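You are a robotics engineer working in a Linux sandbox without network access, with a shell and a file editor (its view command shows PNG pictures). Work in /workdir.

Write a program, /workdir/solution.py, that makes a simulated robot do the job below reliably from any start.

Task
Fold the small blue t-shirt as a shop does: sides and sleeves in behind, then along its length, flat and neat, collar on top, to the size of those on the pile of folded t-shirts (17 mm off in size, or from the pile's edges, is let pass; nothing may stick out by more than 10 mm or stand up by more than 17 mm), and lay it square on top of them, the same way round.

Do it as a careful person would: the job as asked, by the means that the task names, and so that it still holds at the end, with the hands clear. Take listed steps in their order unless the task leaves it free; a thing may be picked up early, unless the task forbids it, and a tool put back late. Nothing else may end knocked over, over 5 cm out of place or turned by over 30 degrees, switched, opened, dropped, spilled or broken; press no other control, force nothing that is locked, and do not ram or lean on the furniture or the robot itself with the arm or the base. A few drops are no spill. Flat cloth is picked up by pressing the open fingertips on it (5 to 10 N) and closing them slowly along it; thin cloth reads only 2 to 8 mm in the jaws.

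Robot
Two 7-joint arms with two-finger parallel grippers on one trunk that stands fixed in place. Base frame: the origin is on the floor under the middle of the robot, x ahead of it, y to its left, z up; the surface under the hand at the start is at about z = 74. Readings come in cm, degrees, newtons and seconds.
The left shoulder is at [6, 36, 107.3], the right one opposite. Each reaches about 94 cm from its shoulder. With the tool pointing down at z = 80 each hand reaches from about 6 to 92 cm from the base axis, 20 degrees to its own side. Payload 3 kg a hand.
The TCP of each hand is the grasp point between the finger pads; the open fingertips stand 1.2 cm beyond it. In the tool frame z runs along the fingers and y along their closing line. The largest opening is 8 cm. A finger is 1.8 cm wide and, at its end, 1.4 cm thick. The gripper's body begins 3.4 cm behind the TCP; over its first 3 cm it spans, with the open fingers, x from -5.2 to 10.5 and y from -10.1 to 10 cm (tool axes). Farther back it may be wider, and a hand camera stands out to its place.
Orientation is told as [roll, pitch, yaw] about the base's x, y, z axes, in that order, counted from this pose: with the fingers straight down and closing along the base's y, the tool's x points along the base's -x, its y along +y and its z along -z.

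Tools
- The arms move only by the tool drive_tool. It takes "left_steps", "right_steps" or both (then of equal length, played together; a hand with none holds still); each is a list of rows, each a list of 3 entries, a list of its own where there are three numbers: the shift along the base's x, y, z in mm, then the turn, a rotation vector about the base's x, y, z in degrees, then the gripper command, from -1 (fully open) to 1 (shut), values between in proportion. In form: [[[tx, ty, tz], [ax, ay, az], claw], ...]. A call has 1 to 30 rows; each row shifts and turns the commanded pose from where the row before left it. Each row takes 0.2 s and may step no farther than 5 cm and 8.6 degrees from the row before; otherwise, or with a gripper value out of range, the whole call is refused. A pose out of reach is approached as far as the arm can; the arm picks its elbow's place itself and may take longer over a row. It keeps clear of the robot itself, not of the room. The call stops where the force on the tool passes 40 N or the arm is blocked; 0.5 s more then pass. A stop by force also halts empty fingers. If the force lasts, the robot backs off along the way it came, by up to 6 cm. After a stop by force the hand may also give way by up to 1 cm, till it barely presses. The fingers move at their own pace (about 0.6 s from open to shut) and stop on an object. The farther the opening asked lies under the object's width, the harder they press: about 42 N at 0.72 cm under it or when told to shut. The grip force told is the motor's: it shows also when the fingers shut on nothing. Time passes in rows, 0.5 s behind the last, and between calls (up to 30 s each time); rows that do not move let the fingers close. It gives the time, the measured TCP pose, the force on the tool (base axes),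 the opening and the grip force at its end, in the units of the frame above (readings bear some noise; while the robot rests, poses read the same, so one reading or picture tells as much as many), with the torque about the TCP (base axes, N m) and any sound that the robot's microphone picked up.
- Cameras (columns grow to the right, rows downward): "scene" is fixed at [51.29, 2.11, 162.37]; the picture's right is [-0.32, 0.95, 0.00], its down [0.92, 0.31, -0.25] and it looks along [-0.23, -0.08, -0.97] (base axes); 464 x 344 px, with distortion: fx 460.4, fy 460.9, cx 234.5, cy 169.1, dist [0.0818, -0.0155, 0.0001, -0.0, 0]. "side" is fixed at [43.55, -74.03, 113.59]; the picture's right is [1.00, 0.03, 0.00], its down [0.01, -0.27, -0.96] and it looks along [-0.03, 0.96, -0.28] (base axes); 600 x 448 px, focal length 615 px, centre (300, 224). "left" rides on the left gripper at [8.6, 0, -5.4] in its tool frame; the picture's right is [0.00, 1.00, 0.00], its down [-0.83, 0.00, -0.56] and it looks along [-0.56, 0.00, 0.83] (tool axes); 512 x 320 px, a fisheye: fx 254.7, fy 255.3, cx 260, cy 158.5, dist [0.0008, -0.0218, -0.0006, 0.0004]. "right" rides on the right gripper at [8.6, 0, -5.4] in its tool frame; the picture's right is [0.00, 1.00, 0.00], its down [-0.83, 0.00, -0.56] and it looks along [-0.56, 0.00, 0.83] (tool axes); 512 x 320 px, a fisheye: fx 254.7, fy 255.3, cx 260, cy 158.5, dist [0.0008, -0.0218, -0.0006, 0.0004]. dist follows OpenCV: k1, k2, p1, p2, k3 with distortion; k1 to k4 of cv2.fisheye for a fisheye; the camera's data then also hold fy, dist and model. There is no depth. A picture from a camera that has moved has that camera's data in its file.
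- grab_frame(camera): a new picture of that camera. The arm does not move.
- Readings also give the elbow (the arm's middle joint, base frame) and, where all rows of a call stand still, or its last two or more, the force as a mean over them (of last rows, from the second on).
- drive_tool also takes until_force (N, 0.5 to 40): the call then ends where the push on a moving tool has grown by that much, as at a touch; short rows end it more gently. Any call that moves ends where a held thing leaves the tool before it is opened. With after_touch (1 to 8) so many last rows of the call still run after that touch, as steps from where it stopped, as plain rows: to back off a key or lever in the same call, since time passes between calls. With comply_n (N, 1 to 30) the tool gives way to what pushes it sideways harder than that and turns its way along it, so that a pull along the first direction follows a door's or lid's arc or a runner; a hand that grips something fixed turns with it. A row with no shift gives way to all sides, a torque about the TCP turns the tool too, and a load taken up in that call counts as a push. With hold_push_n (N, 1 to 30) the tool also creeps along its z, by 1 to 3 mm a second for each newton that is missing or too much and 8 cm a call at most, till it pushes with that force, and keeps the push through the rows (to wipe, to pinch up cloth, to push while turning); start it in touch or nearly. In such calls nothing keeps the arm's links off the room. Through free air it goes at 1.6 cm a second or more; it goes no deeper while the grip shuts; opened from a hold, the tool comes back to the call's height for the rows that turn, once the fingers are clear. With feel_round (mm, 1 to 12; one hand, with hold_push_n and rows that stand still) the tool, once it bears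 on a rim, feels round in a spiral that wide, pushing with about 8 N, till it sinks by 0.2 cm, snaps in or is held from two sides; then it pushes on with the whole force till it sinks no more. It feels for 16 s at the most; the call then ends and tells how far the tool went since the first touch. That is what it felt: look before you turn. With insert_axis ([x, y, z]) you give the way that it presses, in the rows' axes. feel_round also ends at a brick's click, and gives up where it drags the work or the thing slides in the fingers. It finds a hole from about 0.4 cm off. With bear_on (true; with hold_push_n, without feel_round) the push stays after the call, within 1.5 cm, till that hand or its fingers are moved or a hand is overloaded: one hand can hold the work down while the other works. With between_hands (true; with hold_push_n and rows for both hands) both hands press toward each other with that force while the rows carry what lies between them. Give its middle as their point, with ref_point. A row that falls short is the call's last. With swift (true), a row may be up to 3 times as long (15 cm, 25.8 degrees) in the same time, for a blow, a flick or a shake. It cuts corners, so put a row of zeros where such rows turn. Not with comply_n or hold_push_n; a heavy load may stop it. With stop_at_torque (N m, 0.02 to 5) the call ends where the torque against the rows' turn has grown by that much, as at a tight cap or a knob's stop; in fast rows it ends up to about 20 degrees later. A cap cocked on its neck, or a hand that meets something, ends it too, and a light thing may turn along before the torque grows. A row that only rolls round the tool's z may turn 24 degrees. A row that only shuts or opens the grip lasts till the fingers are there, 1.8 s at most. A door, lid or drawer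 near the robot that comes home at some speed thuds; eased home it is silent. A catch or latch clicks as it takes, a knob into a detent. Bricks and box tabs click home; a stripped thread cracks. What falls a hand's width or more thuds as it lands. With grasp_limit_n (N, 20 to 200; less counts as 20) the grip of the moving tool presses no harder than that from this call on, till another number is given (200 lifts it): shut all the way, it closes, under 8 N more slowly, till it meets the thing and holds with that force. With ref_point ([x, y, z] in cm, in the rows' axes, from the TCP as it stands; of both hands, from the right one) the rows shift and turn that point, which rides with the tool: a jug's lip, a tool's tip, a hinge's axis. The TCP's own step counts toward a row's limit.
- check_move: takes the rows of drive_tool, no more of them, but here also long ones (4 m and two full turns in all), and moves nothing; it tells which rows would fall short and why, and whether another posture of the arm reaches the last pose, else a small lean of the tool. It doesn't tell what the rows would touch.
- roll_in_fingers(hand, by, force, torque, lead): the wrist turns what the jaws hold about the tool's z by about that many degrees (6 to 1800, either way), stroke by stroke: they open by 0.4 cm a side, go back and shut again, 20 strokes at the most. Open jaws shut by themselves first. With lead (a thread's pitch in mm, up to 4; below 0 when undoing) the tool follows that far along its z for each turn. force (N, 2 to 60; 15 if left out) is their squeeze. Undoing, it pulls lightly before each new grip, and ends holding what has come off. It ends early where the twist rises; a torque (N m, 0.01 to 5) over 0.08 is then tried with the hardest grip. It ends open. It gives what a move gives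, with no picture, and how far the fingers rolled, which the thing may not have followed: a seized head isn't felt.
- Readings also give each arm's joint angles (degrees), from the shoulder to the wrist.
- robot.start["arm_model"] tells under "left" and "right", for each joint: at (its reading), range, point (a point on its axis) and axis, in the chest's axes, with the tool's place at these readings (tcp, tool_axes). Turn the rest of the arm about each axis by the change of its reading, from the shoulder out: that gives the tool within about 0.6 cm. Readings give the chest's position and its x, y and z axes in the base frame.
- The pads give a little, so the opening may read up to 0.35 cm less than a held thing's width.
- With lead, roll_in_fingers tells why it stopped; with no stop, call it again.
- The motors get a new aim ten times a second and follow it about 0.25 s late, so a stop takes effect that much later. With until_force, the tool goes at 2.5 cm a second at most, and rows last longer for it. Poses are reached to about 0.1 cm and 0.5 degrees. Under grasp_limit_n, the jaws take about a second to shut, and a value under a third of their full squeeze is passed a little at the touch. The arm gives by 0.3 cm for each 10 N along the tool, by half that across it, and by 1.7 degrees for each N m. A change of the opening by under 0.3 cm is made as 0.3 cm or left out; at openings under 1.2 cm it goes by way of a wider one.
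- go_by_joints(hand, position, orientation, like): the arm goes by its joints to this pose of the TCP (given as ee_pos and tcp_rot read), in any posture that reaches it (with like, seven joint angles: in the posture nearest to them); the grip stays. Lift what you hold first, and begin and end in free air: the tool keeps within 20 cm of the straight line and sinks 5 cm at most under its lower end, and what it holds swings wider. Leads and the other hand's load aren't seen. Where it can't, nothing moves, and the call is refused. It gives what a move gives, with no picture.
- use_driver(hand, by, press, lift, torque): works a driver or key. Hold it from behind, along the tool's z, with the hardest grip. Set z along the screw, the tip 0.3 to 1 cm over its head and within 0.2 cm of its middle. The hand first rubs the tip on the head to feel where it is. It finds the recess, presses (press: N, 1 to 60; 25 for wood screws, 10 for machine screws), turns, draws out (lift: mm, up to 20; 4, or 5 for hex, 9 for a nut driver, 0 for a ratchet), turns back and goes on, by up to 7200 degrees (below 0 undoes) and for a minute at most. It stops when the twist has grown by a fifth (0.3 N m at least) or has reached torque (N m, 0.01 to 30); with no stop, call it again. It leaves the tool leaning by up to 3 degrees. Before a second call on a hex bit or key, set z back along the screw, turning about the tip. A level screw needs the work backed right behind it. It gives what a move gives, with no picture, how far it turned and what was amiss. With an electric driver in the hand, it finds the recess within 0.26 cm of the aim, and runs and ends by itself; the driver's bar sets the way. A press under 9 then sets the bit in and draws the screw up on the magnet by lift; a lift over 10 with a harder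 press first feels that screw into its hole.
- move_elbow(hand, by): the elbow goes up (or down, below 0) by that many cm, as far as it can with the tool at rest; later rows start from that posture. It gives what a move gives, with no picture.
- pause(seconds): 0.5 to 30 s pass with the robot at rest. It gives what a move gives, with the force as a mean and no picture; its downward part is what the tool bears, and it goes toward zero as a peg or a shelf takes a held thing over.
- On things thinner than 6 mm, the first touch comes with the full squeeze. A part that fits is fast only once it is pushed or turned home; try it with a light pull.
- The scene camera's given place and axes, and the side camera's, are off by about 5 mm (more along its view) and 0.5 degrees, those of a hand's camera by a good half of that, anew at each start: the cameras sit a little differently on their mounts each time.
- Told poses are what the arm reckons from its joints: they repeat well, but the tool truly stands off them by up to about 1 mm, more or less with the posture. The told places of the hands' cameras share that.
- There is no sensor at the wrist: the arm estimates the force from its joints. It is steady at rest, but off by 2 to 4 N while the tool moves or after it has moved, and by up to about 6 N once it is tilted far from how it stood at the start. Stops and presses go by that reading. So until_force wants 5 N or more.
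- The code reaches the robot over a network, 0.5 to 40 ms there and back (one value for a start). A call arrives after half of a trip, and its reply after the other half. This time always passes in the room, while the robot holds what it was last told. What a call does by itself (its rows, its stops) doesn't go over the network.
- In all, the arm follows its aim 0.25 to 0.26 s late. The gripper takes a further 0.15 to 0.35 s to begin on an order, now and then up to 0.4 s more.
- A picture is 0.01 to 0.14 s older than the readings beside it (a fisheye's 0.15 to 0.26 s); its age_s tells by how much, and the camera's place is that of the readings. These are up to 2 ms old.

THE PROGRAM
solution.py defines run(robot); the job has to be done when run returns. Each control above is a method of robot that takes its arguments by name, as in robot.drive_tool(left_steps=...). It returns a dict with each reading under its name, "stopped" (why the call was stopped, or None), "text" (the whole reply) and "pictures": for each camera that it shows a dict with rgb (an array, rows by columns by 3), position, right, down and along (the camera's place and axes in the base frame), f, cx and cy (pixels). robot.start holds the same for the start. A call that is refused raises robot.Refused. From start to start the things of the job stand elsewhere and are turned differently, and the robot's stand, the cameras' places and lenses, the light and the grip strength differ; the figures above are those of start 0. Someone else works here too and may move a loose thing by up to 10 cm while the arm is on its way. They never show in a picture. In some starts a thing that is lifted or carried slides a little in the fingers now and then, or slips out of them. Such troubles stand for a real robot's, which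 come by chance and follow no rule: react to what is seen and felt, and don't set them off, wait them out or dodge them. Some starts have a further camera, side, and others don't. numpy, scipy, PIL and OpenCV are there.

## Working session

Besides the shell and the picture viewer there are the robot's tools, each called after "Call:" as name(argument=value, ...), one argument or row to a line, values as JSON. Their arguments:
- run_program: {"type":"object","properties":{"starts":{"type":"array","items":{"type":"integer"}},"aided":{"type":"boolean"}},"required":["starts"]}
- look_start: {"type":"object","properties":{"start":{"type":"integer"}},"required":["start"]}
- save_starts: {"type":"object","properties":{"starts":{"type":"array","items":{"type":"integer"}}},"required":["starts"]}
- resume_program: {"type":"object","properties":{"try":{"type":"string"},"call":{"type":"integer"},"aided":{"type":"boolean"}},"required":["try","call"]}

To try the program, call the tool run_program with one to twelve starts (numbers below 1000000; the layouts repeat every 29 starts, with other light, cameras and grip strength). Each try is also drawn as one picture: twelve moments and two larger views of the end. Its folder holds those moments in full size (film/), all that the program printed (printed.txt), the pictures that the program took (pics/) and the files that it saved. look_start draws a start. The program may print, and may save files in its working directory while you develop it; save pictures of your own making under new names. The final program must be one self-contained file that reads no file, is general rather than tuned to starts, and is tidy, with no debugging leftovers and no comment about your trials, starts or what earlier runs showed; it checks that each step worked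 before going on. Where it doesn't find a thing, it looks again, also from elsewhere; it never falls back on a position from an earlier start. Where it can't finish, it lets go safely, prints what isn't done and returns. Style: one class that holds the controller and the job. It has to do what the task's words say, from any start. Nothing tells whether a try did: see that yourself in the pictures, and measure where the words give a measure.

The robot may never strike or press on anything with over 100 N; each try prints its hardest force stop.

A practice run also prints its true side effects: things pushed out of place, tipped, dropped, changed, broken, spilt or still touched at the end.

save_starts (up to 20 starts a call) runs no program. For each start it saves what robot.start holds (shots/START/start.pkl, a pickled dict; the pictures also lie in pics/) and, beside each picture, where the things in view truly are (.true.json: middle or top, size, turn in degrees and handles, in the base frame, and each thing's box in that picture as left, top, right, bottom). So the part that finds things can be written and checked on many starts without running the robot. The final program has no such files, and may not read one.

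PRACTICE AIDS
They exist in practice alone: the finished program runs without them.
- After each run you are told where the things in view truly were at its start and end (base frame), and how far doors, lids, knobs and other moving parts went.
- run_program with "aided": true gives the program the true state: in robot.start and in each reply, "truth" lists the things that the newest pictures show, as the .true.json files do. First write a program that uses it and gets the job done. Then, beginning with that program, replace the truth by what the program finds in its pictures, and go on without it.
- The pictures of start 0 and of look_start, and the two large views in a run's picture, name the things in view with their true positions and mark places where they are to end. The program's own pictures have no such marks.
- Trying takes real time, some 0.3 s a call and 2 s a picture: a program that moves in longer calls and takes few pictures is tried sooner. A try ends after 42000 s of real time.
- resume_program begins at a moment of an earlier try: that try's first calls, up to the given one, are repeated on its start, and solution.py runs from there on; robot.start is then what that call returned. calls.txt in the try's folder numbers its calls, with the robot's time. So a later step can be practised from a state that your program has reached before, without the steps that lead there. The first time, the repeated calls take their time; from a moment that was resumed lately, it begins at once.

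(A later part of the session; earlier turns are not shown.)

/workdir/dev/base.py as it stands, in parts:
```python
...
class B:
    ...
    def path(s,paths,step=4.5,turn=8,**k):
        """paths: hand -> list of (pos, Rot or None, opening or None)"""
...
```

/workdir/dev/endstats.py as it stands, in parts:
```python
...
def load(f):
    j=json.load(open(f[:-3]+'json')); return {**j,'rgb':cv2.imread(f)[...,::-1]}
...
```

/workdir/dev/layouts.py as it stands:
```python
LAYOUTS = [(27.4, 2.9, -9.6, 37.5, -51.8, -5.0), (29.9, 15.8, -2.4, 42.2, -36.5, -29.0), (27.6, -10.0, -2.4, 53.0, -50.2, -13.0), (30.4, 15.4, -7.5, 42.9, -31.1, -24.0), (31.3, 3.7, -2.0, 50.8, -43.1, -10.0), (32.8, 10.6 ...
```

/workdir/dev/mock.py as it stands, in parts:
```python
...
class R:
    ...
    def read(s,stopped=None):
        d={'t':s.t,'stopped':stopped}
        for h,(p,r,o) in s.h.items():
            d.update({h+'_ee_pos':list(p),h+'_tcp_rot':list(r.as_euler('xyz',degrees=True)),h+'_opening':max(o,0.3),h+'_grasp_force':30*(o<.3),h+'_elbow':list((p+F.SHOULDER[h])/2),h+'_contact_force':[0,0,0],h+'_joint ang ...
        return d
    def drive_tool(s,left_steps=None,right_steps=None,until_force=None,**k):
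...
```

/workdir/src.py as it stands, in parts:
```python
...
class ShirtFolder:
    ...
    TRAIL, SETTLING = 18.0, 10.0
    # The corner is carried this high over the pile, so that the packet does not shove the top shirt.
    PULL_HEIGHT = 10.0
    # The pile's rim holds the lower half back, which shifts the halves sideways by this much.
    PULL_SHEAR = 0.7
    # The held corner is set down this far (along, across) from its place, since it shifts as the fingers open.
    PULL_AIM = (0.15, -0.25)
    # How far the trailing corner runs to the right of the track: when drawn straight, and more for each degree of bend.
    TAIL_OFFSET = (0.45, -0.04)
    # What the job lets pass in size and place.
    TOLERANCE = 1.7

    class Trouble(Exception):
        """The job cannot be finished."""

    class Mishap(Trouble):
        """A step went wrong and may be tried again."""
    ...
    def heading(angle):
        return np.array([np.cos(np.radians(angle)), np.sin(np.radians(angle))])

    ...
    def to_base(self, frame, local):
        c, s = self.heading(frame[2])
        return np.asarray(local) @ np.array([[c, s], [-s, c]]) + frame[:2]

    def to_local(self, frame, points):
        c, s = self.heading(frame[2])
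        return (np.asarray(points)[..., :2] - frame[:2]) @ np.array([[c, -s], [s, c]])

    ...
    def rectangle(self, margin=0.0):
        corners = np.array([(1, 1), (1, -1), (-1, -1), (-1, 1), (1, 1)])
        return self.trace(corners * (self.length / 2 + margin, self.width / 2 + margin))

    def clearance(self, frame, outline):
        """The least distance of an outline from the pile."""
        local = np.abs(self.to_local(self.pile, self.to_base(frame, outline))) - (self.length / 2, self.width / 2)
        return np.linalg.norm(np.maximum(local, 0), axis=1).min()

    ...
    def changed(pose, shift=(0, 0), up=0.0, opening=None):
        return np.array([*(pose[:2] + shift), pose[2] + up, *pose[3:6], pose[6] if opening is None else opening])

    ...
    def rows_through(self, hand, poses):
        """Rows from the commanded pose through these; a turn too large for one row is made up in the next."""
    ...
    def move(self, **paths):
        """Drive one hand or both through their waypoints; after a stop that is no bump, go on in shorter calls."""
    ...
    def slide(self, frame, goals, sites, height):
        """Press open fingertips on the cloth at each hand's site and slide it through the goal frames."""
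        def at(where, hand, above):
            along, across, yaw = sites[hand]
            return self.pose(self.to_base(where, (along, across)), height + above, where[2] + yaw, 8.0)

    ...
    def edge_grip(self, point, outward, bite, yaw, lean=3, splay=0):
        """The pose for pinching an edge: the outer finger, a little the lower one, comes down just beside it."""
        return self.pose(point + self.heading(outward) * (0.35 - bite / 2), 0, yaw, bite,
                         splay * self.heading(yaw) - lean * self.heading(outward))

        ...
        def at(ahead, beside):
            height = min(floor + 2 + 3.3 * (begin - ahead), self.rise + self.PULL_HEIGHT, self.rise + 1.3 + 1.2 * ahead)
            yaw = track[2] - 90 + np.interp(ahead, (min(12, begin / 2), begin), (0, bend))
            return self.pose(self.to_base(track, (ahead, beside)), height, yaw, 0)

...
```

Call:
run_program(
  starts=[421,422,423,427,430,435,437,441,442,448,455,460],
)

```text
start 421: the program ran to its end; ended at 145 s after 93 calls; force stops 0; side effects: none; picture: runs/042_start421/film.png
truly, at the start (base frame, cm): small blue t-shirt middle [56.9, 0.7, 74.2], its own corners (two of the hem, then the upper outer ends) [[35.8, -18.4, 74.2], [32.0, 14.7, 74.2], [65.5, 27.1, 74.3], [71.2, -23.0, 74.3]], the middle of its top edge [77.1, 3.0, 74.2], 100% lying open; folded red t-shirt middle [44.4, -49.2, 77.1], turned -62.0 degrees; folded yellow t-shirt middle [44.0, -49.3, 75.0], turned -65.0 degrees
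truly, at the end (base frame, cm): small blue t-shirt middle [44.0, -49.0, 79.3], its own corners (two of the hem, then the upper outer ends) [[50.7, -44.2, 79.3], [51.8, -46.1, 79.4], [45.2, -42.4, 79.1], [49.2, -50.9, 80.2]], the middle of its top edge [54.3, -43.9, 78.3], 28% lying open; folded red t-shirt middle [44.4, -49.2, 77.1], turned -62.0 degrees; folded yellow t-shirt middle [44.0, -49.3, 75.0], turned -65.0 degrees
The shirt lies on the pile, folded to 22.4 by 18.2 cm; the pile measures 22.7 by 19.0 cm.

start 422: the program ran to its end; ended at 160 s after 97 calls; force stops 0; side effects: none; picture: runs/042_start422/film.png
truly, at the start (base frame, cm): small blue t-shirt middle [49.3, -6.3, 74.2], its own corners (two of the hem, then the upper outer ends) [[24.0, -19.5, 74.2], [28.7, 13.4, 74.2], [64.2, 17.1, 74.3], [57.1, -32.9, 74.3]], the middle of its top edge [69.4, -9.2, 74.2], 100% lying open; folded red t-shirt middle [48.4, -56.6, 77.1], turned -91.0 degrees; folded yellow t-shirt middle [48.2, -56.4, 75.0], turned -93.0 degrees
truly, at the end (base frame, cm): small blue t-shirt middle [47.7, -56.4, 79.3], its own corners (two of the hem, then the upper outer ends) [[56.7, -54.7, 79.7], [56.2, -58.1, 79.2], [52.1, -51.8, 79.2], [50.9, -61.7, 79.6]], the middle of its top edge [58.7, -56.1, 78.3], 27% lying open; folded red t-shirt middle [48.4, -56.6, 77.1], turned -91.0 degrees; folded yellow t-shirt middle [48.2, -56.4, 75.0], turned -93.0 degrees
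The shirt lies on the pile, folded to 22.0 by 18.4 cm; the pile measures 22.8 by 19.0 cm.

start 423: the program ran to its end; ended at 164 s after 96 calls; force stops 0; side effects: none; picture: runs/042_start423/film.png
truly, at the start (base frame, cm): small blue t-shirt middle [49.4, -4.8, 74.2], its own corners (two of the hem, then the upper outer ends) [[26.8, -22.2, 74.2], [25.7, 11.1, 74.2], [60.1, 20.8, 74.3], [61.7, -29.6, 74.3]], the middle of its top edge [69.7, -4.1, 74.2], 100% lying open; folded red t-shirt middle [45.8, -50.6, 77.1], turned -113.0 degrees; folded yellow t-shirt middle [45.6, -49.7, 75.0], turned -116.0 degrees
truly, at the end (base frame, cm): small blue t-shirt middle [45.1, -50.3, 79.4], its own corners (two of the hem, then the upper outer ends) [[52.8, -51.9, 79.1], [51.5, -53.6, 79.0], [51.7, -47.7, 79.1], [47.2, -56.6, 79.7]], the middle of its top edge [56.3, -54.3, 78.3], 28% lying open; folded red t-shirt middle [45.8, -50.6, 77.1], turned -113.0 degrees; folded yellow t-shirt middle [45.6, -49.7, 75.0], turned -116.0 degrees
The shirt lies on the pile, folded to 22.3 by 18.3 cm; the pile measures 22.5 by 18.7 cm.

start 427: the program ran to its end; ended at 158 s after 95 calls; force stops 0; side effects: none; picture: runs/042_start427/film.png
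truly, at the start (base frame, cm): small blue t-shirt middle [55.3, 4.4, 74.2], its own corners (two of the hem, then the upper outer ends) [[29.0, -6.5, 74.2], [36.5, 25.9, 74.2], [72.2, 26.4, 74.3], [60.8, -22.7, 74.3]], the middle of its top edge [75.0, -0.2, 74.2], 100% lying open; folded red t-shirt middle [55.3, -45.4, 77.1], turned -78.0 degrees; folded yellow t-shirt middle [55.2, -44.5, 75.0], turned -80.0 degrees
truly, at the end (base frame, cm): small blue t-shirt middle [54.4, -45.3, 79.4], its own corners (two of the hem, then the upper outer ends) [[62.4, -41.6, 79.6], [62.4, -46.7, 79.8], [57.3, -39.6, 79.5], [58.7, -50.4, 79.8]], the middle of its top edge [65.0, -42.6, 78.3], 27% lying open; folded red t-shirt middle [55.3, -45.4, 77.1], turned -78.0 degrees; folded yellow t-shirt middle [55.2, -44.5, 75.0], turned -80.0 degrees
The shirt lies on the pile, folded to 22.0 by 18.5 cm; the pile measures 23.0 by 19.1 cm.

start 430: the program ran to its end; ended at 154 s after 94 calls; force stops 0; side effects: none; picture: runs/042_start430/film.png
truly, at the start (base frame, cm): small blue t-shirt middle [43.3, 6.7, 74.2], its own corners (two of the hem, then the upper outer ends) [[20.2, -10.0, 74.2], [20.1, 23.3, 74.2], [54.7, 32.0, 74.3], [54.9, -18.5, 74.3]], the middle of its top edge [63.6, 6.8, 74.2], 100% lying open; folded red t-shirt middle [51.4, -38.6, 77.1], turned -56.0 degrees; folded yellow t-shirt middle [51.0, -38.7, 75.0], turned -59.0 degrees
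truly, at the end (base frame, cm): small blue t-shirt middle [51.0, -39.1, 79.4], its own corners (two of the hem, then the upper outer ends) [[55.6, -33.7, 79.6], [57.4, -37.3, 79.7], [54.8, -36.3, 78.6], [57.8, -41.0, 80.2]], the middle of its top edge [61.2, -33.1, 78.3], 29% lying open; folded red t-shirt middle [51.4, -38.6, 77.1], turned -56.0 degrees; folded yellow t-shirt middle [51.0, -38.7, 75.0], turned -59.0 degrees
The shirt lies on the pile, folded to 23.3 by 19.4 cm; the pile measures 23.5 by 19.4 cm.

start 435: the program ran to its end; ended at 153 s after 94 calls; force stops 0; side effects: none; picture: runs/042_start435/film.png
truly, at the start (base frame, cm): small blue t-shirt middle [50.2, -0.9, 74.2], its own corners (two of the hem, then the upper outer ends) [[24.6, -13.5, 74.2], [30.2, 19.4, 74.2], [65.7, 22.0, 74.3], [57.2, -27.7, 74.3]], the middle of its top edge [70.2, -4.3, 74.2], 100% lying open; folded red t-shirt middle [37.5, -51.8, 77.1], turned -95.0 degrees; folded yellow t-shirt middle [37.4, -52.0, 75.0], turned -98.0 degrees
truly, at the end (base frame, cm): small blue t-shirt middle [37.0, -52.1, 79.4], its own corners (two of the hem, then the upper outer ends) [[46.6, -51.5, 79.6], [45.9, -54.5, 79.1], [41.7, -47.3, 79.4], [39.1, -57.6, 79.4]], the middle of its top edge [47.5, -52.9, 79.0], 25% lying open; folded red t-shirt middle [37.5, -51.8, 77.1], turned -95.0 degrees; folded yellow t-shirt middle [37.4, -52.0, 75.0], turned -98.0 degrees
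The shirt lies on the pile, folded to 21.6 by 17.9 cm; the pile measures 22.8 by 18.9 cm.

start 437: the program ran to its end; ended at 160 s after 95 calls; force stops 0; side effects: none; picture: runs/042_start437/film.png
truly, at the start (base frame, cm): small blue t-shirt middle [50.8, -10.9, 74.2], its own corners (two of the hem, then the upper outer ends) [[27.0, -26.6, 74.2], [28.3, 6.6, 74.2], [63.3, 13.8, 74.3], [61.3, -36.6, 74.3]], the middle of its top edge [71.1, -11.8, 74.2], 100% lying open; folded red t-shirt middle [53.0, -50.2, 77.1], turned -103.0 degrees; folded yellow t-shirt middle [52.8, -50.1, 75.0], turned -105.0 degrees; box of laundry bluing middle [88.5, -61.0, 80.0], turned -85.0 degrees
truly, at the end (base frame, cm): small blue t-shirt middle [52.2, -49.7, 79.3], its own corners (two of the hem, then the upper outer ends) [[60.6, -49.5, 79.3], [59.3, -53.2, 79.0], [57.7, -45.9, 79.1], [54.5, -55.5, 79.5]], the middle of its top edge [63.5, -51.8, 78.3], 28% lying open; folded red t-shirt middle [53.0, -50.2, 77.1], turned -103.0 degrees; folded yellow t-shirt middle [52.8, -50.1, 75.0], turned -105.0 degrees
The shirt lies on the pile, folded to 22.7 by 18.3 cm; the pile measures 22.8 by 18.8 cm.

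start 441: the program ran to its end; ended at 161 s after 100 calls; force stops 0; side effects: none; picture: runs/042_start441/film.png
truly, at the start (base frame, cm): small blue t-shirt middle [52.9, 6.8, 74.2], its own corners (two of the hem, then the upper outer ends) [[26.4, -3.6, 74.2], [34.5, 28.7, 74.2], [70.2, 28.5, 74.3], [57.8, -20.5, 74.3]], the middle of its top edge [72.6, 1.8, 74.2], 100% lying open; folded red t-shirt middle [53.9, -33.4, 77.1], turned -62.0 degrees; folded yellow t-shirt middle [53.6, -33.5, 75.0], turned -65.0 degrees
truly, at the end (base frame, cm): small blue t-shirt middle [53.4, -33.5, 79.3], its own corners (two of the hem, then the upper outer ends) [[61.4, -28.7, 79.2], [61.4, -30.6, 79.1], [54.4, -27.3, 79.2], [58.8, -36.7, 79.5]], the middle of its top edge [62.8, -28.0, 78.4], 27% lying open; folded red t-shirt middle [53.9, -33.4, 77.1], turned -62.0 degrees; folded yellow t-shirt middle [53.6, -33.5, 75.0], turned -65.0 degrees
The shirt lies on the pile, folded to 21.5 by 18.6 cm; the pile measures 22.6 by 18.8 cm.

start 442: the program ran to its end; ended at 172 s after 100 calls; force stops 0; side effects: none; picture: runs/042_start442/film.png
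truly, at the start (base frame, cm): small blue t-shirt middle [60.2, 17.3, 74.2], its own corners (two of the hem, then the upper outer ends) [[40.9, -3.7, 74.2], [34.2, 28.9, 74.2], [66.3, 44.3, 74.3], [76.6, -5.1, 74.3]], the middle of its top edge [80.1, 21.4, 74.2], 100% lying open; folded red t-shirt middle [59.4, -35.4, 77.1], turned -121.0 degrees; folded yellow t-shirt middle [59.2, -34.6, 75.0], turned -124.0 degrees
truly, at the end (base frame, cm): small blue t-shirt middle [58.5, -34.6, 79.3], its own corners (two of the hem, then the upper outer ends) [[66.9, -36.7, 79.1], [64.4, -40.1, 79.1], [64.5, -32.3, 79.3], [59.1, -41.0, 79.5]], the middle of its top edge [69.0, -39.5, 78.3], 28% lying open; folded red t-shirt middle [59.4, -35.4, 77.1], turned -121.0 degrees; folded yellow t-shirt middle [59.2, -34.6, 75.0], turned -124.0 degrees
The shirt lies on the pile, folded to 22.7 by 18.7 cm; the pile measures 23.0 by 19.1 cm.

start 448: the program ran to its end; ended at 179 s after 102 calls; force stops 0; side effects: none; picture: runs/042_start448/film.png
truly, at the start (base frame, cm): small blue t-shirt middle [50.2, 17.1, 74.2], its own corners (two of the hem, then the upper outer ends) [[25.0, 3.8, 74.2], [29.6, 36.8, 74.2], [65.0, 40.5, 74.3], [58.1, -9.5, 74.3]], the middle of its top edge [70.3, 14.3, 74.2], 100% lying open; folded red t-shirt middle [38.6, -29.9, 77.1], turned -79.0 degrees; folded yellow t-shirt middle [38.5, -29.0, 75.0], turned -82.0 degrees
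truly, at the end (base frame, cm): small blue t-shirt middle [37.9, -29.7, 79.3], its own corners (two of the hem, then the upper outer ends) [[45.1, -25.9, 79.2], [45.9, -29.0, 79.1], [41.1, -24.9, 79.1], [42.4, -33.9, 79.5]], the middle of its top edge [49.2, -28.0, 78.3], 29% lying open; folded red t-shirt middle [38.6, -29.9, 77.1], turned -79.0 degrees; folded yellow t-shirt middle [38.5, -29.0, 75.0], turned -82.0 degrees
The shirt lies on the pile, folded to 22.7 by 18.7 cm; the pile measures 23.1 by 19.1 cm.

start 455: the program ran to its end; ended at 162 s after 98 calls; force stops 0; side effects: none; picture: runs/042_start455/film.png
truly, at the start (base frame, cm): small blue t-shirt middle [47.4, 1.3, 74.2], its own corners (two of the hem, then the upper outer ends) [[24.3, -15.5, 74.2], [24.2, 17.8, 74.2], [58.8, 26.6, 74.3], [59.0, -23.9, 74.3]], the middle of its top edge [67.7, 1.4, 74.2], 100% lying open; folded red t-shirt middle [39.1, -43.6, 77.1], turned -97.0 degrees; folded yellow t-shirt middle [38.9, -43.9, 75.0], turned -100.0 degrees; box of laundry bluing middle [88.5, -56.0, 80.0], turned -85.0 degrees
truly, at the end (base frame, cm): small blue t-shirt middle [37.8, -43.1, 79.3], its own corners (two of the hem, then the upper outer ends) [[46.2, -41.8, 79.1], [45.6, -45.4, 79.1], [42.4, -38.7, 79.1], [41.1, -48.5, 79.6]], the middle of its top edge [49.3, -43.8, 78.3], 28% lying open; folded red t-shirt middle [39.1, -43.6, 77.1], turned -97.0 degrees; folded yellow t-shirt middle [38.9, -43.9, 75.0], turned -100.0 degrees
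The shirt lies on the pile, folded to 22.2 by 18.5 cm; the pile measures 22.8 by 18.9 cm.

start 460: the program ran to its end; ended at 153 s after 94 calls; force stops 0; side effects: none; picture: runs/042_start460/film.png
truly, at the start (base frame, cm): small blue t-shirt middle [53.3, -0.5, 74.2], its own corners (two of the hem, then the upper outer ends) [[25.7, -7.6, 74.2], [37.7, 23.4, 74.2], [73.1, 19.0, 74.3], [54.9, -28.1, 74.3]], the middle of its top edge [72.2, -7.7, 74.2], 100% lying open; folded red t-shirt middle [51.5, -50.7, 77.1], turned -84.0 degrees; folded yellow t-shirt middle [51.5, -50.0, 75.0], turned -87.0 degrees
truly, at the end (base frame, cm): small blue t-shirt middle [51.0, -50.1, 79.3], its own corners (two of the hem, then the upper outer ends) [[58.3, -47.6, 79.5], [58.7, -50.4, 79.3], [55.3, -44.4, 79.2], [55.7, -55.1, 80.2]], the middle of its top edge [62.8, -49.2, 78.2], 28% lying open; folded red t-shirt middle [51.5, -50.7, 77.1], turned -84.0 degrees; folded yellow t-shirt middle [51.6, -50.1, 75.0], turned -87.0 degrees
The shirt lies on the pile, folded to 22.8 by 18.3 cm; the pile measures 23.0 by 19.0 cm.
```

```bash
cd /workdir; python dev/endstats.py runs/042_*; rm -f /tmp/m.png; python dev/endview.py runs/042_*
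```

```text
start  L   heading  left(fold,collar) right(fold,collar) fold collar | length width
421 15 [+1.1 -0.0 +0.0 -0.6 -0.7 -0.4 +0.1 -0.5 -0.7]
422 16 [+2.1 -0.7 -0.1 +0.1 -0.0 -0.5 +0.3 -0.9 -0.4]
423 17 [+3.1 -1.1 -0.2 +0.3 -0.0 -0.4 +0.2 -0.5 -0.6]
427 21 [+3.6 -0.4 +0.4 -0.2 -0.9 +0.3 -0.2 -1.0 -0.5]
430 24 [+0.3 +0.2 +0.2 +0.3 +0.3 -0.1 +0.6 +0.3 +0.5]
435  0 [-0.1 -1.0 -0.8 -0.3 -0.1 -0.9 -0.1 -1.3 -1.0]
437  2 [+2.5 -0.6 +0.1 -0.3 -0.7 -0.1 +0.1 -0.3 -0.6]
441  6 [+1.3 -0.4 -0.1 -0.0 -0.3 -0.6 -0.2 -1.4 -0.4]
442  7 [+3.3 -0.2 +0.5 +0.2 -0.6 +0.4 -0.3 -0.1 -0.2]
448 13 [+0.2 -0.1 +0.1 -0.3 -0.2 +0.0 +0.0 -0.3 -0.3]
455 20 [+4.0 -0.6 +0.4 +0.1 -0.8 +0.2 -0.5 -0.7 -0.4]
460 25 [+0.2 +0.0 +0.3 -0.8 -0.6 -0.2 +0.8 -0.0 -0.6]
mean   [+1.8 -0.4 +0.1 -0.1 -0.4 -0.2 +0.1 -0.6 -0.4]
std    [+1.4 +0.4 +0.3 +0.3 +0.4 +0.4 +0.3 +0.5 +0.4]
```

View /tmp/m.png

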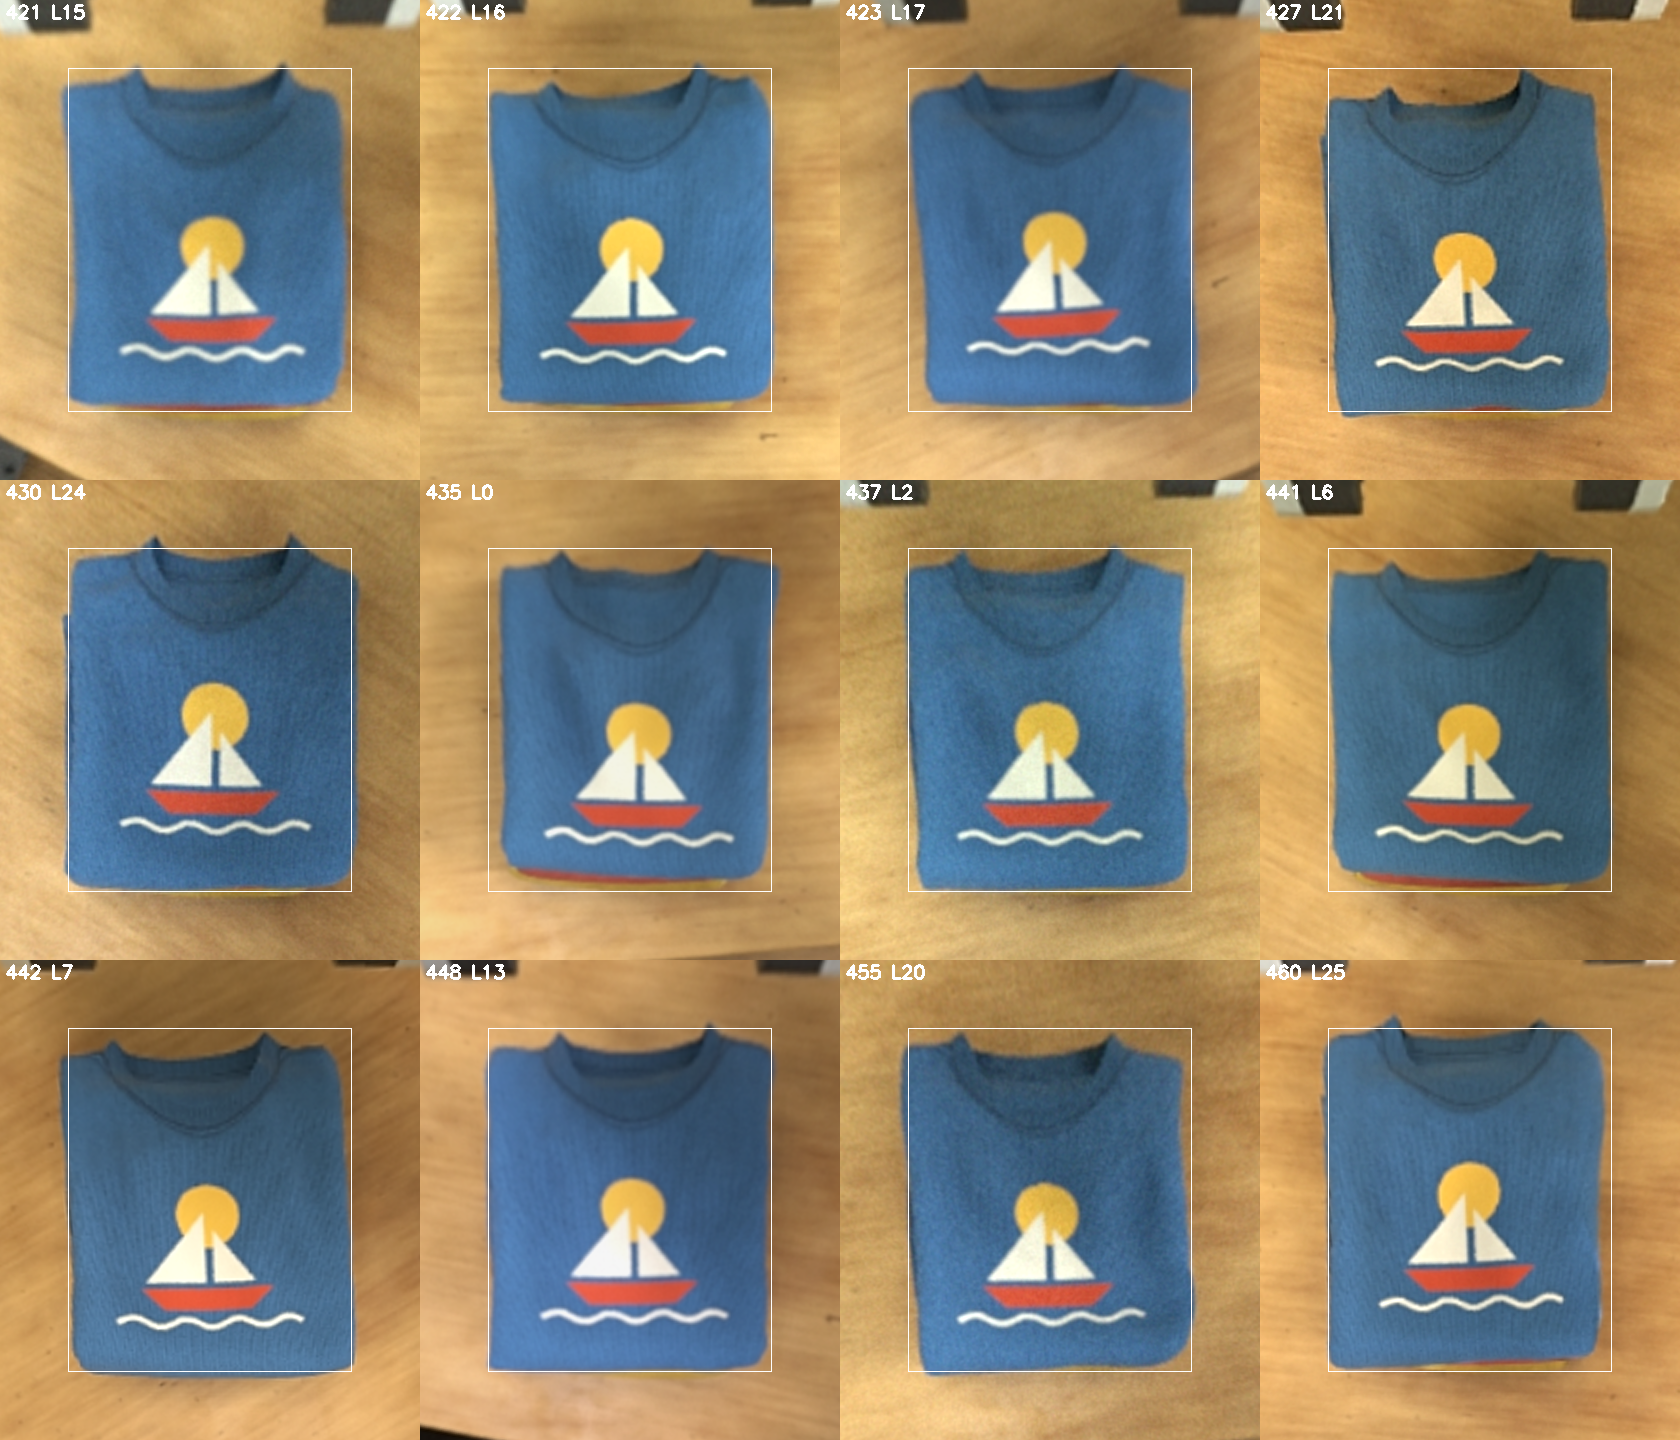

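```bash
cd /workdir && awk 'length>130 {print FILENAME": "FNR": "$0}' src.py; python - <<'E'
import pickle,glob,numpy as np
c=np.array([pickle.load(open(f,'rb'))['chest position'] if 'chest position' in pickle.load(open(f,'rb')) else [np.nan]*3 for f in glob.glob('/workdir/shots/*/start.pkl')])
print(len(c),c.min(0),c.max(0))
E
python -m pyflakes src.py 2>&1 | head; grep -n '#' src.py | grep -v -- '-----'
```

```text
src.py: 218:         self.state = self.robot.drive_tool(**{hand + "_steps": self.rows_through(hand, poses) for hand, poses in steps.items()}, **options)
src.py: 447:         local = local[(local[:, 0] > start + 2) & (local[:, 0] < end - 4) & (np.abs(local[:, 1]) > 5) & (np.abs(local[:, 1]) < 14)]
src.py: 576:                      + [at(where, hand, 0) for where in path] + [at(path[-1], hand, above) for above in (0, 3.5, 8)] for hand in sites})
src.py: 635:         self.move(**{hand: [self.changed(self.aim[hand], ahead * self.heading(angle), up, opening) for ahead, up, opening in steps]
src.py: 652:         self.front = min(self.to_base(self.shirt, [(0, 16.6), (0, -16.6)])[:, 0].min(), self.to_base(self.pile, self.rectangle())[:, 0].min())
src.py: 667:             if (cost < least and self.to_base(goal, outline)[:, 0].min() > self.front - 0.5 and self.clearance(goal, outline) > 3.2
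src.py: 704:             return self.edge_grip(self.to_base(frame, (along, side * across)), frame[2] + side * (90 - skew), bite, frame[2] - side * skew)
src.py: 767:             self.slide(self.shirt, [goal], {hand: (33 if hand == far else 9, 2 * side, 0) for hand, side in self.SIDE.items()}, 0.45)
src.py: 804:                 beside_pile = np.all(np.abs(self.to_local(self.pile, outline)) < (self.length / 2 + 8, self.width / 2 + 8), axis=1)
29 [-2.0000e-02 -2.0000e-02  1.0728e+02] [2.0000e-02 2.0000e-02 1.0731e+02]
python3.13: No module named pyflakes
29:    # Half of the shirt's outline, from the middle of the hem to the middle of the neck.
35:    # The top view that all pictures are mapped to.
39:    # The table's red, green and blue over its green, under neutral light.
42:    # Side fold grips: along, across, skew of the closing line, bite, allowance for the fold's roundness.
43:    # The hem end is folded a little narrower, so that the collar half covers it.
46:    # Length fold grips, on the shoulders: across, bite, allowance, height at which they let go.
48:    # The height of a fold's swing over its radius. The length fold is rolled low, so that the sleeves cannot fall open.
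50:    # The left hand leans outward in the length fold, so that the wrists keep apart.
52:    # The packet is drawn along its diagonal, this far turned from its length.
54:    # It trails like a cart: its axle is this far behind the grip, and comes into line over this distance.
56:    # The corner is carried this high over the pile, so that the packet does not shove the top shirt.
58:    # The pile's rim holds the lower half back, which shifts the halves sideways by this much.
60:    # The held corner is set down this far (along, across) from its place, since it shifts as the fingers open.
62:    # How far the trailing corner runs to the right of the track: when drawn straight, and more for each degree of bend.
64:    # What the job lets pass in size and place.
765:            # The arm that comes more from the side takes the far end, so that it does not pass over the other hand.
```

```bash
cd /workdir && cmp src.py dev/src_v11.py; python - <<'E'
s=open('dev/src_v11.py').read()
def rep(a,b):
    global s
    assert s.count(a)==1,a
    s=s.replace(a,b)
rep('TAIL_OFFSET = (0.45, -0.04)','TAIL_OFFSET = (0.72, -0.04)')
rep('''        self.state = self.robot.drive_tool(**{hand + "_steps": self.rows_through(hand, poses) for hand, poses in steps.items()}, **options)
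''','''        rows = {hand + "_steps": self.rows_through(hand, poses) for hand, poses in steps.items()}
        self.state = self.robot.drive_tool(**rows, **options)
''')
rep('''        local = local[(local[:, 0] > start + 2) & (local[:, 0] < end - 4) & (np.abs(local[:, 1]) > 5) & (np.abs(local[:, 1]) < 14)]
''','''        local = local[(local[:, 0] > start + 2) & (local[:, 0] < end - 4) & (np.abs(np.abs(local[:, 1]) - 9.5) < 4.5)]
''')
rep('''                     + [at(where, hand, 0) for where in path] + [at(path[-1], hand, above) for above in (0, 3.5, 8)] for hand in sites})
''','''                     + [at(where, hand, 0) for where in path]
                     + [at(path[-1], hand, above) for above in (0, 3.5, 8)] for hand in sites})
''')
rep('''        self.move(**{hand: [self.changed(self.aim[hand], ahead * self.heading(angle), up, opening) for ahead, up, opening in steps]
                     for hand, angle in onward.items()})
''','''        self.move(**{hand: [self.changed(self.aim[hand], ahead * self.heading(angle), up, opening)
                            for ahead, up, opening in steps] for hand, angle in onward.items()})
''')
rep('''        self.front = min(self.to_base(self.shirt, [(0, 16.6), (0, -16.6)])[:, 0].min(), self.to_base(self.pile, self.rectangle())[:, 0].min())
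''','''        hem = self.to_base(self.shirt, [(0, 16.6), (0, -16.6)])
        self.front = np.vstack([hem, self.to_base(self.pile, self.rectangle())])[:, 0].min()
''')
rep('''            if (cost < least and self.to_base(goal, outline)[:, 0].min() > self.front - 0.5 and self.clearance(goal, outline) > 3.2
''','''            if (cost < least and self.to_base(goal, outline)[:, 0].min() > self.front - 0.5
                    and self.clearance(goal, outline) > 3.2
''')
rep('''            return self.edge_grip(self.to_base(frame, (along, side * across)), frame[2] + side * (90 - skew), bite, frame[2] - side * skew)
''','''            yaw = frame[2] - side * skew
            return self.edge_grip(self.to_base(frame, (along, side * across)), yaw + side * 90, bite, yaw)
''')
rep('''            self.slide(self.shirt, [goal], {hand: (33 if hand == far else 9, 2 * side, 0) for hand, side in self.SIDE.items()}, 0.45)
''','''            sites = {hand: (33 if hand == far else 9, 2 * side, 0) for hand, side in self.SIDE.items()}
            self.slide(self.shirt, [goal], sites, 0.45)
''')
rep('''                beside_pile = np.all(np.abs(self.to_local(self.pile, outline)) < (self.length / 2 + 8, self.width / 2 + 8), axis=1)
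''','''                beside_pile = np.all(np.abs(self.to_local(self.pile, outline)) - 8 < (self.length / 2, self.width / 2), axis=1)
''')
open('src.py','w').write(s)
E
for L in 7 18 27; do python dev/mock.py $L | tail -2; done; cp src.py solution.py; cp src.py dev/src_v12.py; diff dev/src_v11.py src.py | grep -c '^>'
```

```text
The shirt lies on the pile, folded to 22.7 by 18.9 cm; the pile measures 22.9 by 18.9 cm.
7 t=137 cpu 8 far 65.8pinch 69.4pinch near 24.0letgo2 30.9letgo1 gap 5.7 letgo2 ARMS
The shirt lies on the pile, folded to 22.6 by 18.9 cm; the pile measures 22.9 by 18.9 cm.
18 t=130 cpu 7 far 66.7pinch 69.1pinch near 26.0letgo2 31.2letgo2 gap 5.8 pinch ARMS letgo21:14.7
The shirt lies on the pile, folded to 22.7 by 18.9 cm; the pile measures 22.9 by 18.9 cm.
27 t=134 cpu 8 far 68.3pinch 70.2pinch near 25.9letgo2 34.2after gap 5.8 turn0 ARMS letgo21:14.9 letgo22:14.7
17
```

Call:
run_program(
  starts=[465,467,472,473,474,482,483,486,487,490,491,492],
)

```text
start 465: the program ran to its end; ended at 175 s after 100 calls; force stops 0; side effects: none; picture: runs/043_start465/film.png
truly, at the start (base frame, cm): small blue t-shirt middle [53.0, 14.8, 74.2], its own corners (two of the hem, then the upper outer ends) [[29.2, -0.9, 74.2], [30.6, 32.4, 74.2], [65.6, 39.5, 74.3], [63.4, -10.9, 74.3]], the middle of its top edge [73.3, 13.9, 74.2], 100% lying open; folded red t-shirt middle [42.2, -36.5, 77.1], turned -119.0 degrees; folded yellow t-shirt middle [42.0, -35.7, 75.0], turned -121.0 degrees
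truly, at the end (base frame, cm): small blue t-shirt middle [40.8, -36.8, 79.4], its own corners (two of the hem, then the upper outer ends) [[49.0, -40.4, 79.7], [47.3, -42.3, 79.1], [43.6, -37.2, 78.6], [40.5, -42.7, 79.4]], the middle of its top edge [50.5, -42.1, 78.7], 26% lying open; folded red t-shirt middle [42.2, -36.5, 77.1], turned -119.0 degrees; folded yellow t-shirt middle [42.0, -35.7, 75.0], turned -121.0 degrees
The shirt lies on the pile, folded to 21.5 by 17.7 cm; the pile measures 22.6 by 18.7 cm.

start 467: the program ran to its end; ended at 160 s after 95 calls; force stops 0; side effects: none; picture: runs/043_start467/film.png
truly, at the start (base frame, cm): small blue t-shirt middle [53.3, 12.4, 74.2], its own corners (two of the hem, then the upper outer ends) [[28.2, -1.1, 74.2], [32.5, 31.9, 74.2], [68.0, 35.9, 74.3], [61.2, -14.1, 74.2]], the middle of its top edge [73.4, 9.7, 74.2], 100% lying open; folded red t-shirt middle [42.9, -31.1, 77.1], turned -114.0 degrees; folded yellow t-shirt middle [42.7, -30.2, 75.0], turned -117.0 degrees
truly, at the end (base frame, cm): small blue t-shirt middle [41.6, -31.4, 79.4], its own corners (two of the hem, then the upper outer ends) [[49.9, -33.2, 79.2], [47.2, -36.8, 79.0], [47.5, -28.1, 79.2], [42.9, -37.0, 79.5]], the middle of its top edge [52.1, -35.8, 78.3], 28% lying open; folded red t-shirt middle [42.9, -31.1, 77.1], turned -114.0 degrees; folded yellow t-shirt middle [42.7, -30.2, 75.0], turned -117.0 degrees
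The shirt lies on the pile, folded to 22.7 by 18.7 cm; the pile measures 23.3 by 19.3 cm.

start 472: the program ran to its end; ended at 157 s after 98 calls; force stops 0; side effects: none; picture: runs/043_start472/film.png
truly, at the start (base frame, cm): small blue t-shirt middle [57.5, -2.0, 74.2], its own corners (two of the hem, then the upper outer ends) [[33.9, -18.0, 74.2], [34.9, 15.3, 74.2], [69.7, 22.9, 74.3], [68.2, -27.6, 74.3]], the middle of its top edge [77.8, -2.6, 74.2], 100% lying open; folded red t-shirt middle [54.1, -39.0, 77.1], turned -64.0 degrees; folded yellow t-shirt middle [53.8, -39.0, 75.0], turned -67.0 degrees
truly, at the end (base frame, cm): small blue t-shirt middle [53.9, -38.9, 79.3], its own corners (two of the hem, then the upper outer ends) [[60.7, -33.7, 79.1], [62.1, -37.7, 79.0], [55.0, -33.0, 79.1], [59.1, -42.0, 79.6]], the middle of its top edge [64.5, -34.2, 78.2], 28% lying open; folded red t-shirt middle [54.1, -39.0, 77.1], turned -64.0 degrees; folded yellow t-shirt middle [53.8, -39.0, 75.0], turned -67.0 degrees
The shirt lies on the pile, folded to 22.0 by 19.0 cm; the pile measures 22.9 by 19.0 cm.

start 473: the program ran to its end; ended at 168 s after 95 calls; force stops 0; side effects: none; picture: runs/043_start473/film.png
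truly, at the start (base frame, cm): small blue t-shirt middle [48.6, -5.7, 74.2], its own corners (two of the hem, then the upper outer ends) [[27.7, -25.1, 74.2], [23.6, 7.9, 74.2], [56.9, 20.7, 74.3], [63.1, -29.3, 74.3]], the middle of its top edge [68.7, -3.2, 74.2], 100% lying open; folded red t-shirt middle [44.1, -41.2, 77.1], turned -95.0 degrees; folded yellow t-shirt middle [44.0, -41.3, 75.0], turned -97.0 degrees
truly, at the end (base frame, cm): small blue t-shirt middle [43.9, -41.0, 79.3], its own corners (two of the hem, then the upper outer ends) [[52.0, -39.1, 79.1], [51.7, -43.1, 79.1], [49.0, -36.7, 79.2], [47.2, -46.2, 79.6]], the middle of its top edge [55.6, -42.1, 78.2], 28% lying open; folded red t-shirt middle [44.1, -41.2, 77.1], turned -95.0 degrees; folded yellow t-shirt middle [44.0, -41.3, 75.0], turned -97.0 degrees
The shirt lies on the pile, folded to 22.9 by 19.2 cm; the pile measures 23.1 by 19.2 cm.

start 474: the program ran to its end; ended at 161 s after 95 calls; force stops 0; side effects: none; picture: runs/043_start474/film.png
truly, at the start (base frame, cm): small blue t-shirt middle [52.2, 9.3, 74.2], its own corners (two of the hem, then the upper outer ends) [[29.6, -8.1, 74.2], [28.6, 25.2, 74.2], [62.9, 34.9, 74.3], [64.5, -15.6, 74.3]], the middle of its top edge [72.5, 9.9, 74.2], 100% lying open; folded red t-shirt middle [40.0, -41.6, 77.1], turned -91.0 degrees; folded yellow t-shirt middle [39.8, -41.5, 75.0], turned -94.0 degrees
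truly, at the end (base frame, cm): small blue t-shirt middle [39.2, -41.3, 79.3], its own corners (two of the hem, then the upper outer ends) [[48.2, -39.1, 79.1], [47.8, -43.3, 79.1], [43.1, -36.3, 79.1], [42.5, -46.6, 79.8]], the middle of its top edge [50.4, -41.7, 78.3], 28% lying open; folded red t-shirt middle [40.0, -41.7, 77.1], turned -91.0 degrees; folded yellow t-shirt middle [39.8, -41.5, 75.0], turned -94.0 degrees
The shirt lies on the pile, folded to 22.1 by 18.8 cm; the pile measures 23.0 by 19.1 cm.

start 482: the program ran to its end; ended at 163 s after 95 calls; force stops 0; side effects: none; picture: runs/043_start482/film.png
truly, at the start (base frame, cm): small blue t-shirt middle [57.1, 8.5, 74.2], its own corners (two of the hem, then the upper outer ends) [[34.1, -8.3, 74.2], [33.9, 25.0, 74.2], [68.4, 33.8, 74.3], [68.8, -16.7, 74.3]], the middle of its top edge [77.4, 8.6, 74.2], 100% lying open; folded red t-shirt middle [59.5, -39.7, 77.1], turned -104.0 degrees; folded yellow t-shirt middle [59.3, -39.5, 75.0], turned -107.0 degrees
truly, at the end (base frame, cm): small blue t-shirt middle [59.3, -39.8, 79.4], its own corners (two of the hem, then the upper outer ends) [[68.1, -39.9, 79.2], [65.6, -44.0, 79.2], [65.0, -36.1, 79.1], [61.4, -45.5, 79.8]], the middle of its top edge [70.2, -42.6, 78.3], 28% lying open; folded red t-shirt middle [59.5, -39.7, 77.1], turned -104.0 degrees; folded yellow t-shirt middle [59.3, -39.5, 75.0], turned -107.0 degrees
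The shirt lies on the pile, folded to 22.0 by 18.8 cm; the pile measures 23.2 by 19.1 cm.

start 483: the program ran to its end; ended at 154 s after 93 calls; force stops 0; side effects: none; picture: runs/043_start483/film.png
truly, at the start (base frame, cm): small blue t-shirt middle [60.4, 5.4, 74.2], its own corners (two of the hem, then the upper outer ends) [[37.0, -10.9, 74.2], [37.6, 22.4, 74.2], [72.3, 30.4, 74.3], [71.4, -20.1, 74.3]], the middle of its top edge [80.7, 5.0, 74.2], 100% lying open; folded red t-shirt middle [61.9, -37.5, 77.1], turned -84.0 degrees; folded yellow t-shirt middle [62.0, -36.9, 75.0], turned -87.0 degrees
truly, at the end (base frame, cm): small blue t-shirt middle [61.3, -38.2, 79.3], its own corners (two of the hem, then the upper outer ends) [[69.9, -36.3, 79.7], [69.6, -39.6, 79.1], [65.0, -33.5, 79.2], [64.8, -43.4, 79.7]], the middle of its top edge [72.4, -36.6, 78.6], 27% lying open; folded red t-shirt middle [61.9, -37.5, 77.1], turned -84.0 degrees; folded yellow t-shirt middle [62.0, -36.9, 75.0], turned -87.0 degrees
The shirt lies on the pile, folded to 22.3 by 18.6 cm; the pile measures 23.0 by 19.0 cm.

start 486: the program ran to its end; ended at 158 s after 93 calls; force stops 0; side effects: none; picture: runs/043_start486/film.png
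truly, at the start (base frame, cm): small blue t-shirt middle [56.1, 3.1, 74.2], its own corners (two of the hem, then the upper outer ends) [[31.9, -12.0, 74.2], [34.1, 21.2, 74.2], [69.2, 27.5, 74.3], [65.9, -22.9, 74.3]], the middle of its top edge [76.3, 1.7, 74.2], 100% lying open; folded red t-shirt middle [48.0, -40.6, 77.1], turned -74.0 degrees; folded yellow t-shirt middle [47.9, -39.8, 75.0], turned -77.0 degrees
truly, at the end (base frame, cm): small blue t-shirt middle [47.7, -40.7, 79.3], its own corners (two of the hem, then the upper outer ends) [[56.0, -36.4, 79.2], [56.3, -41.3, 79.0], [50.1, -34.6, 79.1], [52.6, -44.7, 79.6]], the middle of its top edge [58.5, -37.0, 78.3], 27% lying open; folded red t-shirt middle [48.0, -40.6, 77.1], turned -74.0 degrees; folded yellow t-shirt middle [47.9, -39.8, 75.0], turned -77.0 degrees
The shirt lies on the pile, folded to 21.9 by 18.3 cm; the pile measures 22.8 by 18.9 cm.

start 487: the program ran to its end; ended at 171 s after 95 calls; force stops 0; side effects: none; picture: runs/043_start487/film.png
truly, at the start (base frame, cm): small blue t-shirt middle [46.4, -6.3, 74.2], its own corners (two of the hem, then the upper outer ends) [[23.9, -23.8, 74.2], [22.6, 9.5, 74.2], [56.9, 19.4, 74.3], [58.8, -31.1, 74.3]], the middle of its top edge [66.7, -5.5, 74.2], 100% lying open; folded red t-shirt middle [52.7, -48.4, 77.1], turned -75.0 degrees; folded yellow t-shirt middle [52.6, -47.5, 75.0], turned -78.0 degrees
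truly, at the end (base frame, cm): small blue t-shirt middle [51.7, -48.4, 79.3], its own corners (two of the hem, then the upper outer ends) [[59.7, -44.4, 79.5], [60.6, -47.4, 79.2], [54.3, -46.4, 78.9], [56.7, -52.7, 79.5]], the middle of its top edge [62.1, -45.0, 78.3], 27% lying open; folded red t-shirt middle [52.7, -48.4, 77.1], turned -75.0 degrees; folded yellow t-shirt middle [52.6, -47.5, 75.0], turned -78.0 degrees
The shirt lies on the pile, folded to 22.1 by 17.7 cm; the pile measures 22.6 by 18.7 cm.

start 490: the program ran to its end; ended at 149 s after 93 calls; force stops 0; side effects: none; picture: runs/043_start490/film.png
truly, at the start (base frame, cm): small blue t-shirt middle [58.5, 1.0, 74.2], its own corners (two of the hem, then the upper outer ends) [[35.1, -15.3, 74.2], [35.6, 17.9, 74.2], [70.4, 26.0, 74.3], [69.6, -24.4, 74.3]], the middle of its top edge [78.8, 0.7, 74.2], 100% lying open; folded red t-shirt middle [57.0, -43.8, 77.1], turned -92.0 degrees; folded yellow t-shirt middle [56.8, -43.7, 75.0], turned -95.0 degrees
truly, at the end (base frame, cm): small blue t-shirt middle [56.0, -43.5, 79.3], its own corners (two of the hem, then the upper outer ends) [[63.8, -41.0, 79.0], [63.6, -45.1, 79.0], [60.4, -38.5, 79.1], [59.8, -48.0, 79.4]], the middle of its top edge [67.8, -43.7, 78.3], 28% lying open; folded red t-shirt middle [57.0, -43.8, 77.1], turned -92.0 degrees; folded yellow t-shirt middle [56.8, -43.7, 75.0], turned -95.0 degrees
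The shirt lies on the pile, folded to 23.1 by 18.8 cm; the pile measures 22.9 by 18.9 cm.

start 491: the program ran to its end; ended at 166 s after 98 calls; force stops 0; side effects: none; picture: runs/043_start491/film.png
truly, at the start (base frame, cm): small blue t-shirt middle [59.1, 15.5, 74.2], its own corners (two of the hem, then the upper outer ends) [[36.9, -2.4, 74.2], [35.1, 30.9, 74.2], [69.2, 41.3, 74.3], [71.9, -9.1, 74.3]], the middle of its top edge [79.4, 16.6, 74.2], 100% lying open; folded red t-shirt middle [61.4, -34.7, 77.1], turned -88.0 degrees; folded yellow t-shirt middle [61.3, -34.2, 75.0], turned -90.0 degrees; box of laundry bluing middle [98.5, -41.0, 80.0], turned -85.0 degrees
truly, at the end (base frame, cm): small blue t-shirt middle [60.7, -34.6, 79.3], its own corners (two of the hem, then the upper outer ends) [[68.7, -31.1, 79.0], [68.8, -34.0, 79.1], [65.4, -29.3, 79.2], [64.7, -40.1, 79.5]], the middle of its top edge [72.2, -34.5, 78.3], 28% lying open; folded red t-shirt middle [61.4, -34.7, 77.1], turned -88.0 degrees; folded yellow t-shirt middle [61.3, -34.2, 75.0], turned -90.0 degrees
The shirt lies on the pile, folded to 22.6 by 18.6 cm; the pile measures 22.9 by 18.9 cm.

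start 492: the program ran to its end; ended at 163 s after 95 calls; force stops 0; side effects: none; picture: runs/043_start492/film.png
truly, at the start (base frame, cm): small blue t-shirt middle [46.8, -0.9, 74.2], its own corners (two of the hem, then the upper outer ends) [[25.8, -20.2, 74.2], [21.9, 12.9, 74.2], [55.2, 25.5, 74.2], [61.2, -24.6, 74.3]], the middle of its top edge [66.9, 1.5, 74.2], 100% lying open; folded red t-shirt middle [45.5, -37.0, 77.1], turned -91.0 degrees; folded yellow t-shirt middle [45.3, -36.8, 75.0], turned -94.0 degrees
truly, at the end (base frame, cm): small blue t-shirt middle [44.8, -37.0, 79.4], its own corners (two of the hem, then the upper outer ends) [[53.7, -35.3, 79.5], [52.8, -37.6, 79.1], [48.7, -32.7, 79.2], [47.7, -42.4, 79.5]], the middle of its top edge [55.9, -37.8, 78.3], 28% lying open; folded red t-shirt middle [45.5, -37.0, 77.1], turned -91.0 degrees; folded yellow t-shirt middle [45.3, -36.8, 75.0], turned -94.0 degrees
The shirt lies on the pile, folded to 22.5 by 19.2 cm; the pile measures 23.1 by 19.2 cm.
```

```bash
cd /workdir; python dev/endstats.py runs/043_*; rm -f /tmp/m.png; python dev/endview.py runs/043_*
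```

```text
start  L   heading  left(fold,collar) right(fold,collar) fold collar | length width
465  1 [-2.5 -1.3 -1.8 +0.1 +1.0 +0.5 -1.2 -1.4 -1.2]
467  3 [+0.3 -1.1 -1.1 +1.0 +1.0 +0.6 -0.2 -0.2 -0.2]
472  8 [-0.6 +0.9 +0.4 -0.4 -0.5 -0.8 +0.3 -0.9 +0.1]
473  9 [+0.3 +0.0 +0.1 +0.0 +0.2 -0.3 +0.7 -0.0 +0.3]
474 10 [+0.5 -0.3 -0.2 -0.1 -0.0 -0.6 -0.0 -0.9 -0.2]
482 18 [-1.8 -0.6 -0.9 +0.3 +0.9 -0.6 +0.5 -0.9 -0.2]
483 19 [-1.3 -0.8 -1.0 +0.4 +0.7 -0.6 +0.4 -0.8 -0.4]
486 22 [+1.7 -0.7 -0.3 +0.0 -0.2 -0.6 +0.2 -1.0 -0.6]
487 23 [+1.7 -1.2 -0.6 -0.3 -0.3 +0.2 -0.7 -0.7 -1.2]
490 26 [+2.9 -0.4 +0.4 +0.1 -0.3 +0.6 +0.4 +0.3 -0.0]
491 27 [+2.6 -0.6 +0.3 -0.3 -0.3 -0.5 +0.9 -0.3 -0.3]
492 28 [+0.9 -0.1 +0.1 +0.3 +0.3 -0.3 +0.1 -0.4 +0.3]
mean   [+0.4 -0.5 -0.4 +0.1 +0.2 -0.2 +0.1 -0.6 -0.3]
std    [+1.6 +0.6 +0.7 +0.4 +0.5 +0.5 +0.6 +0.5 +0.5]
```

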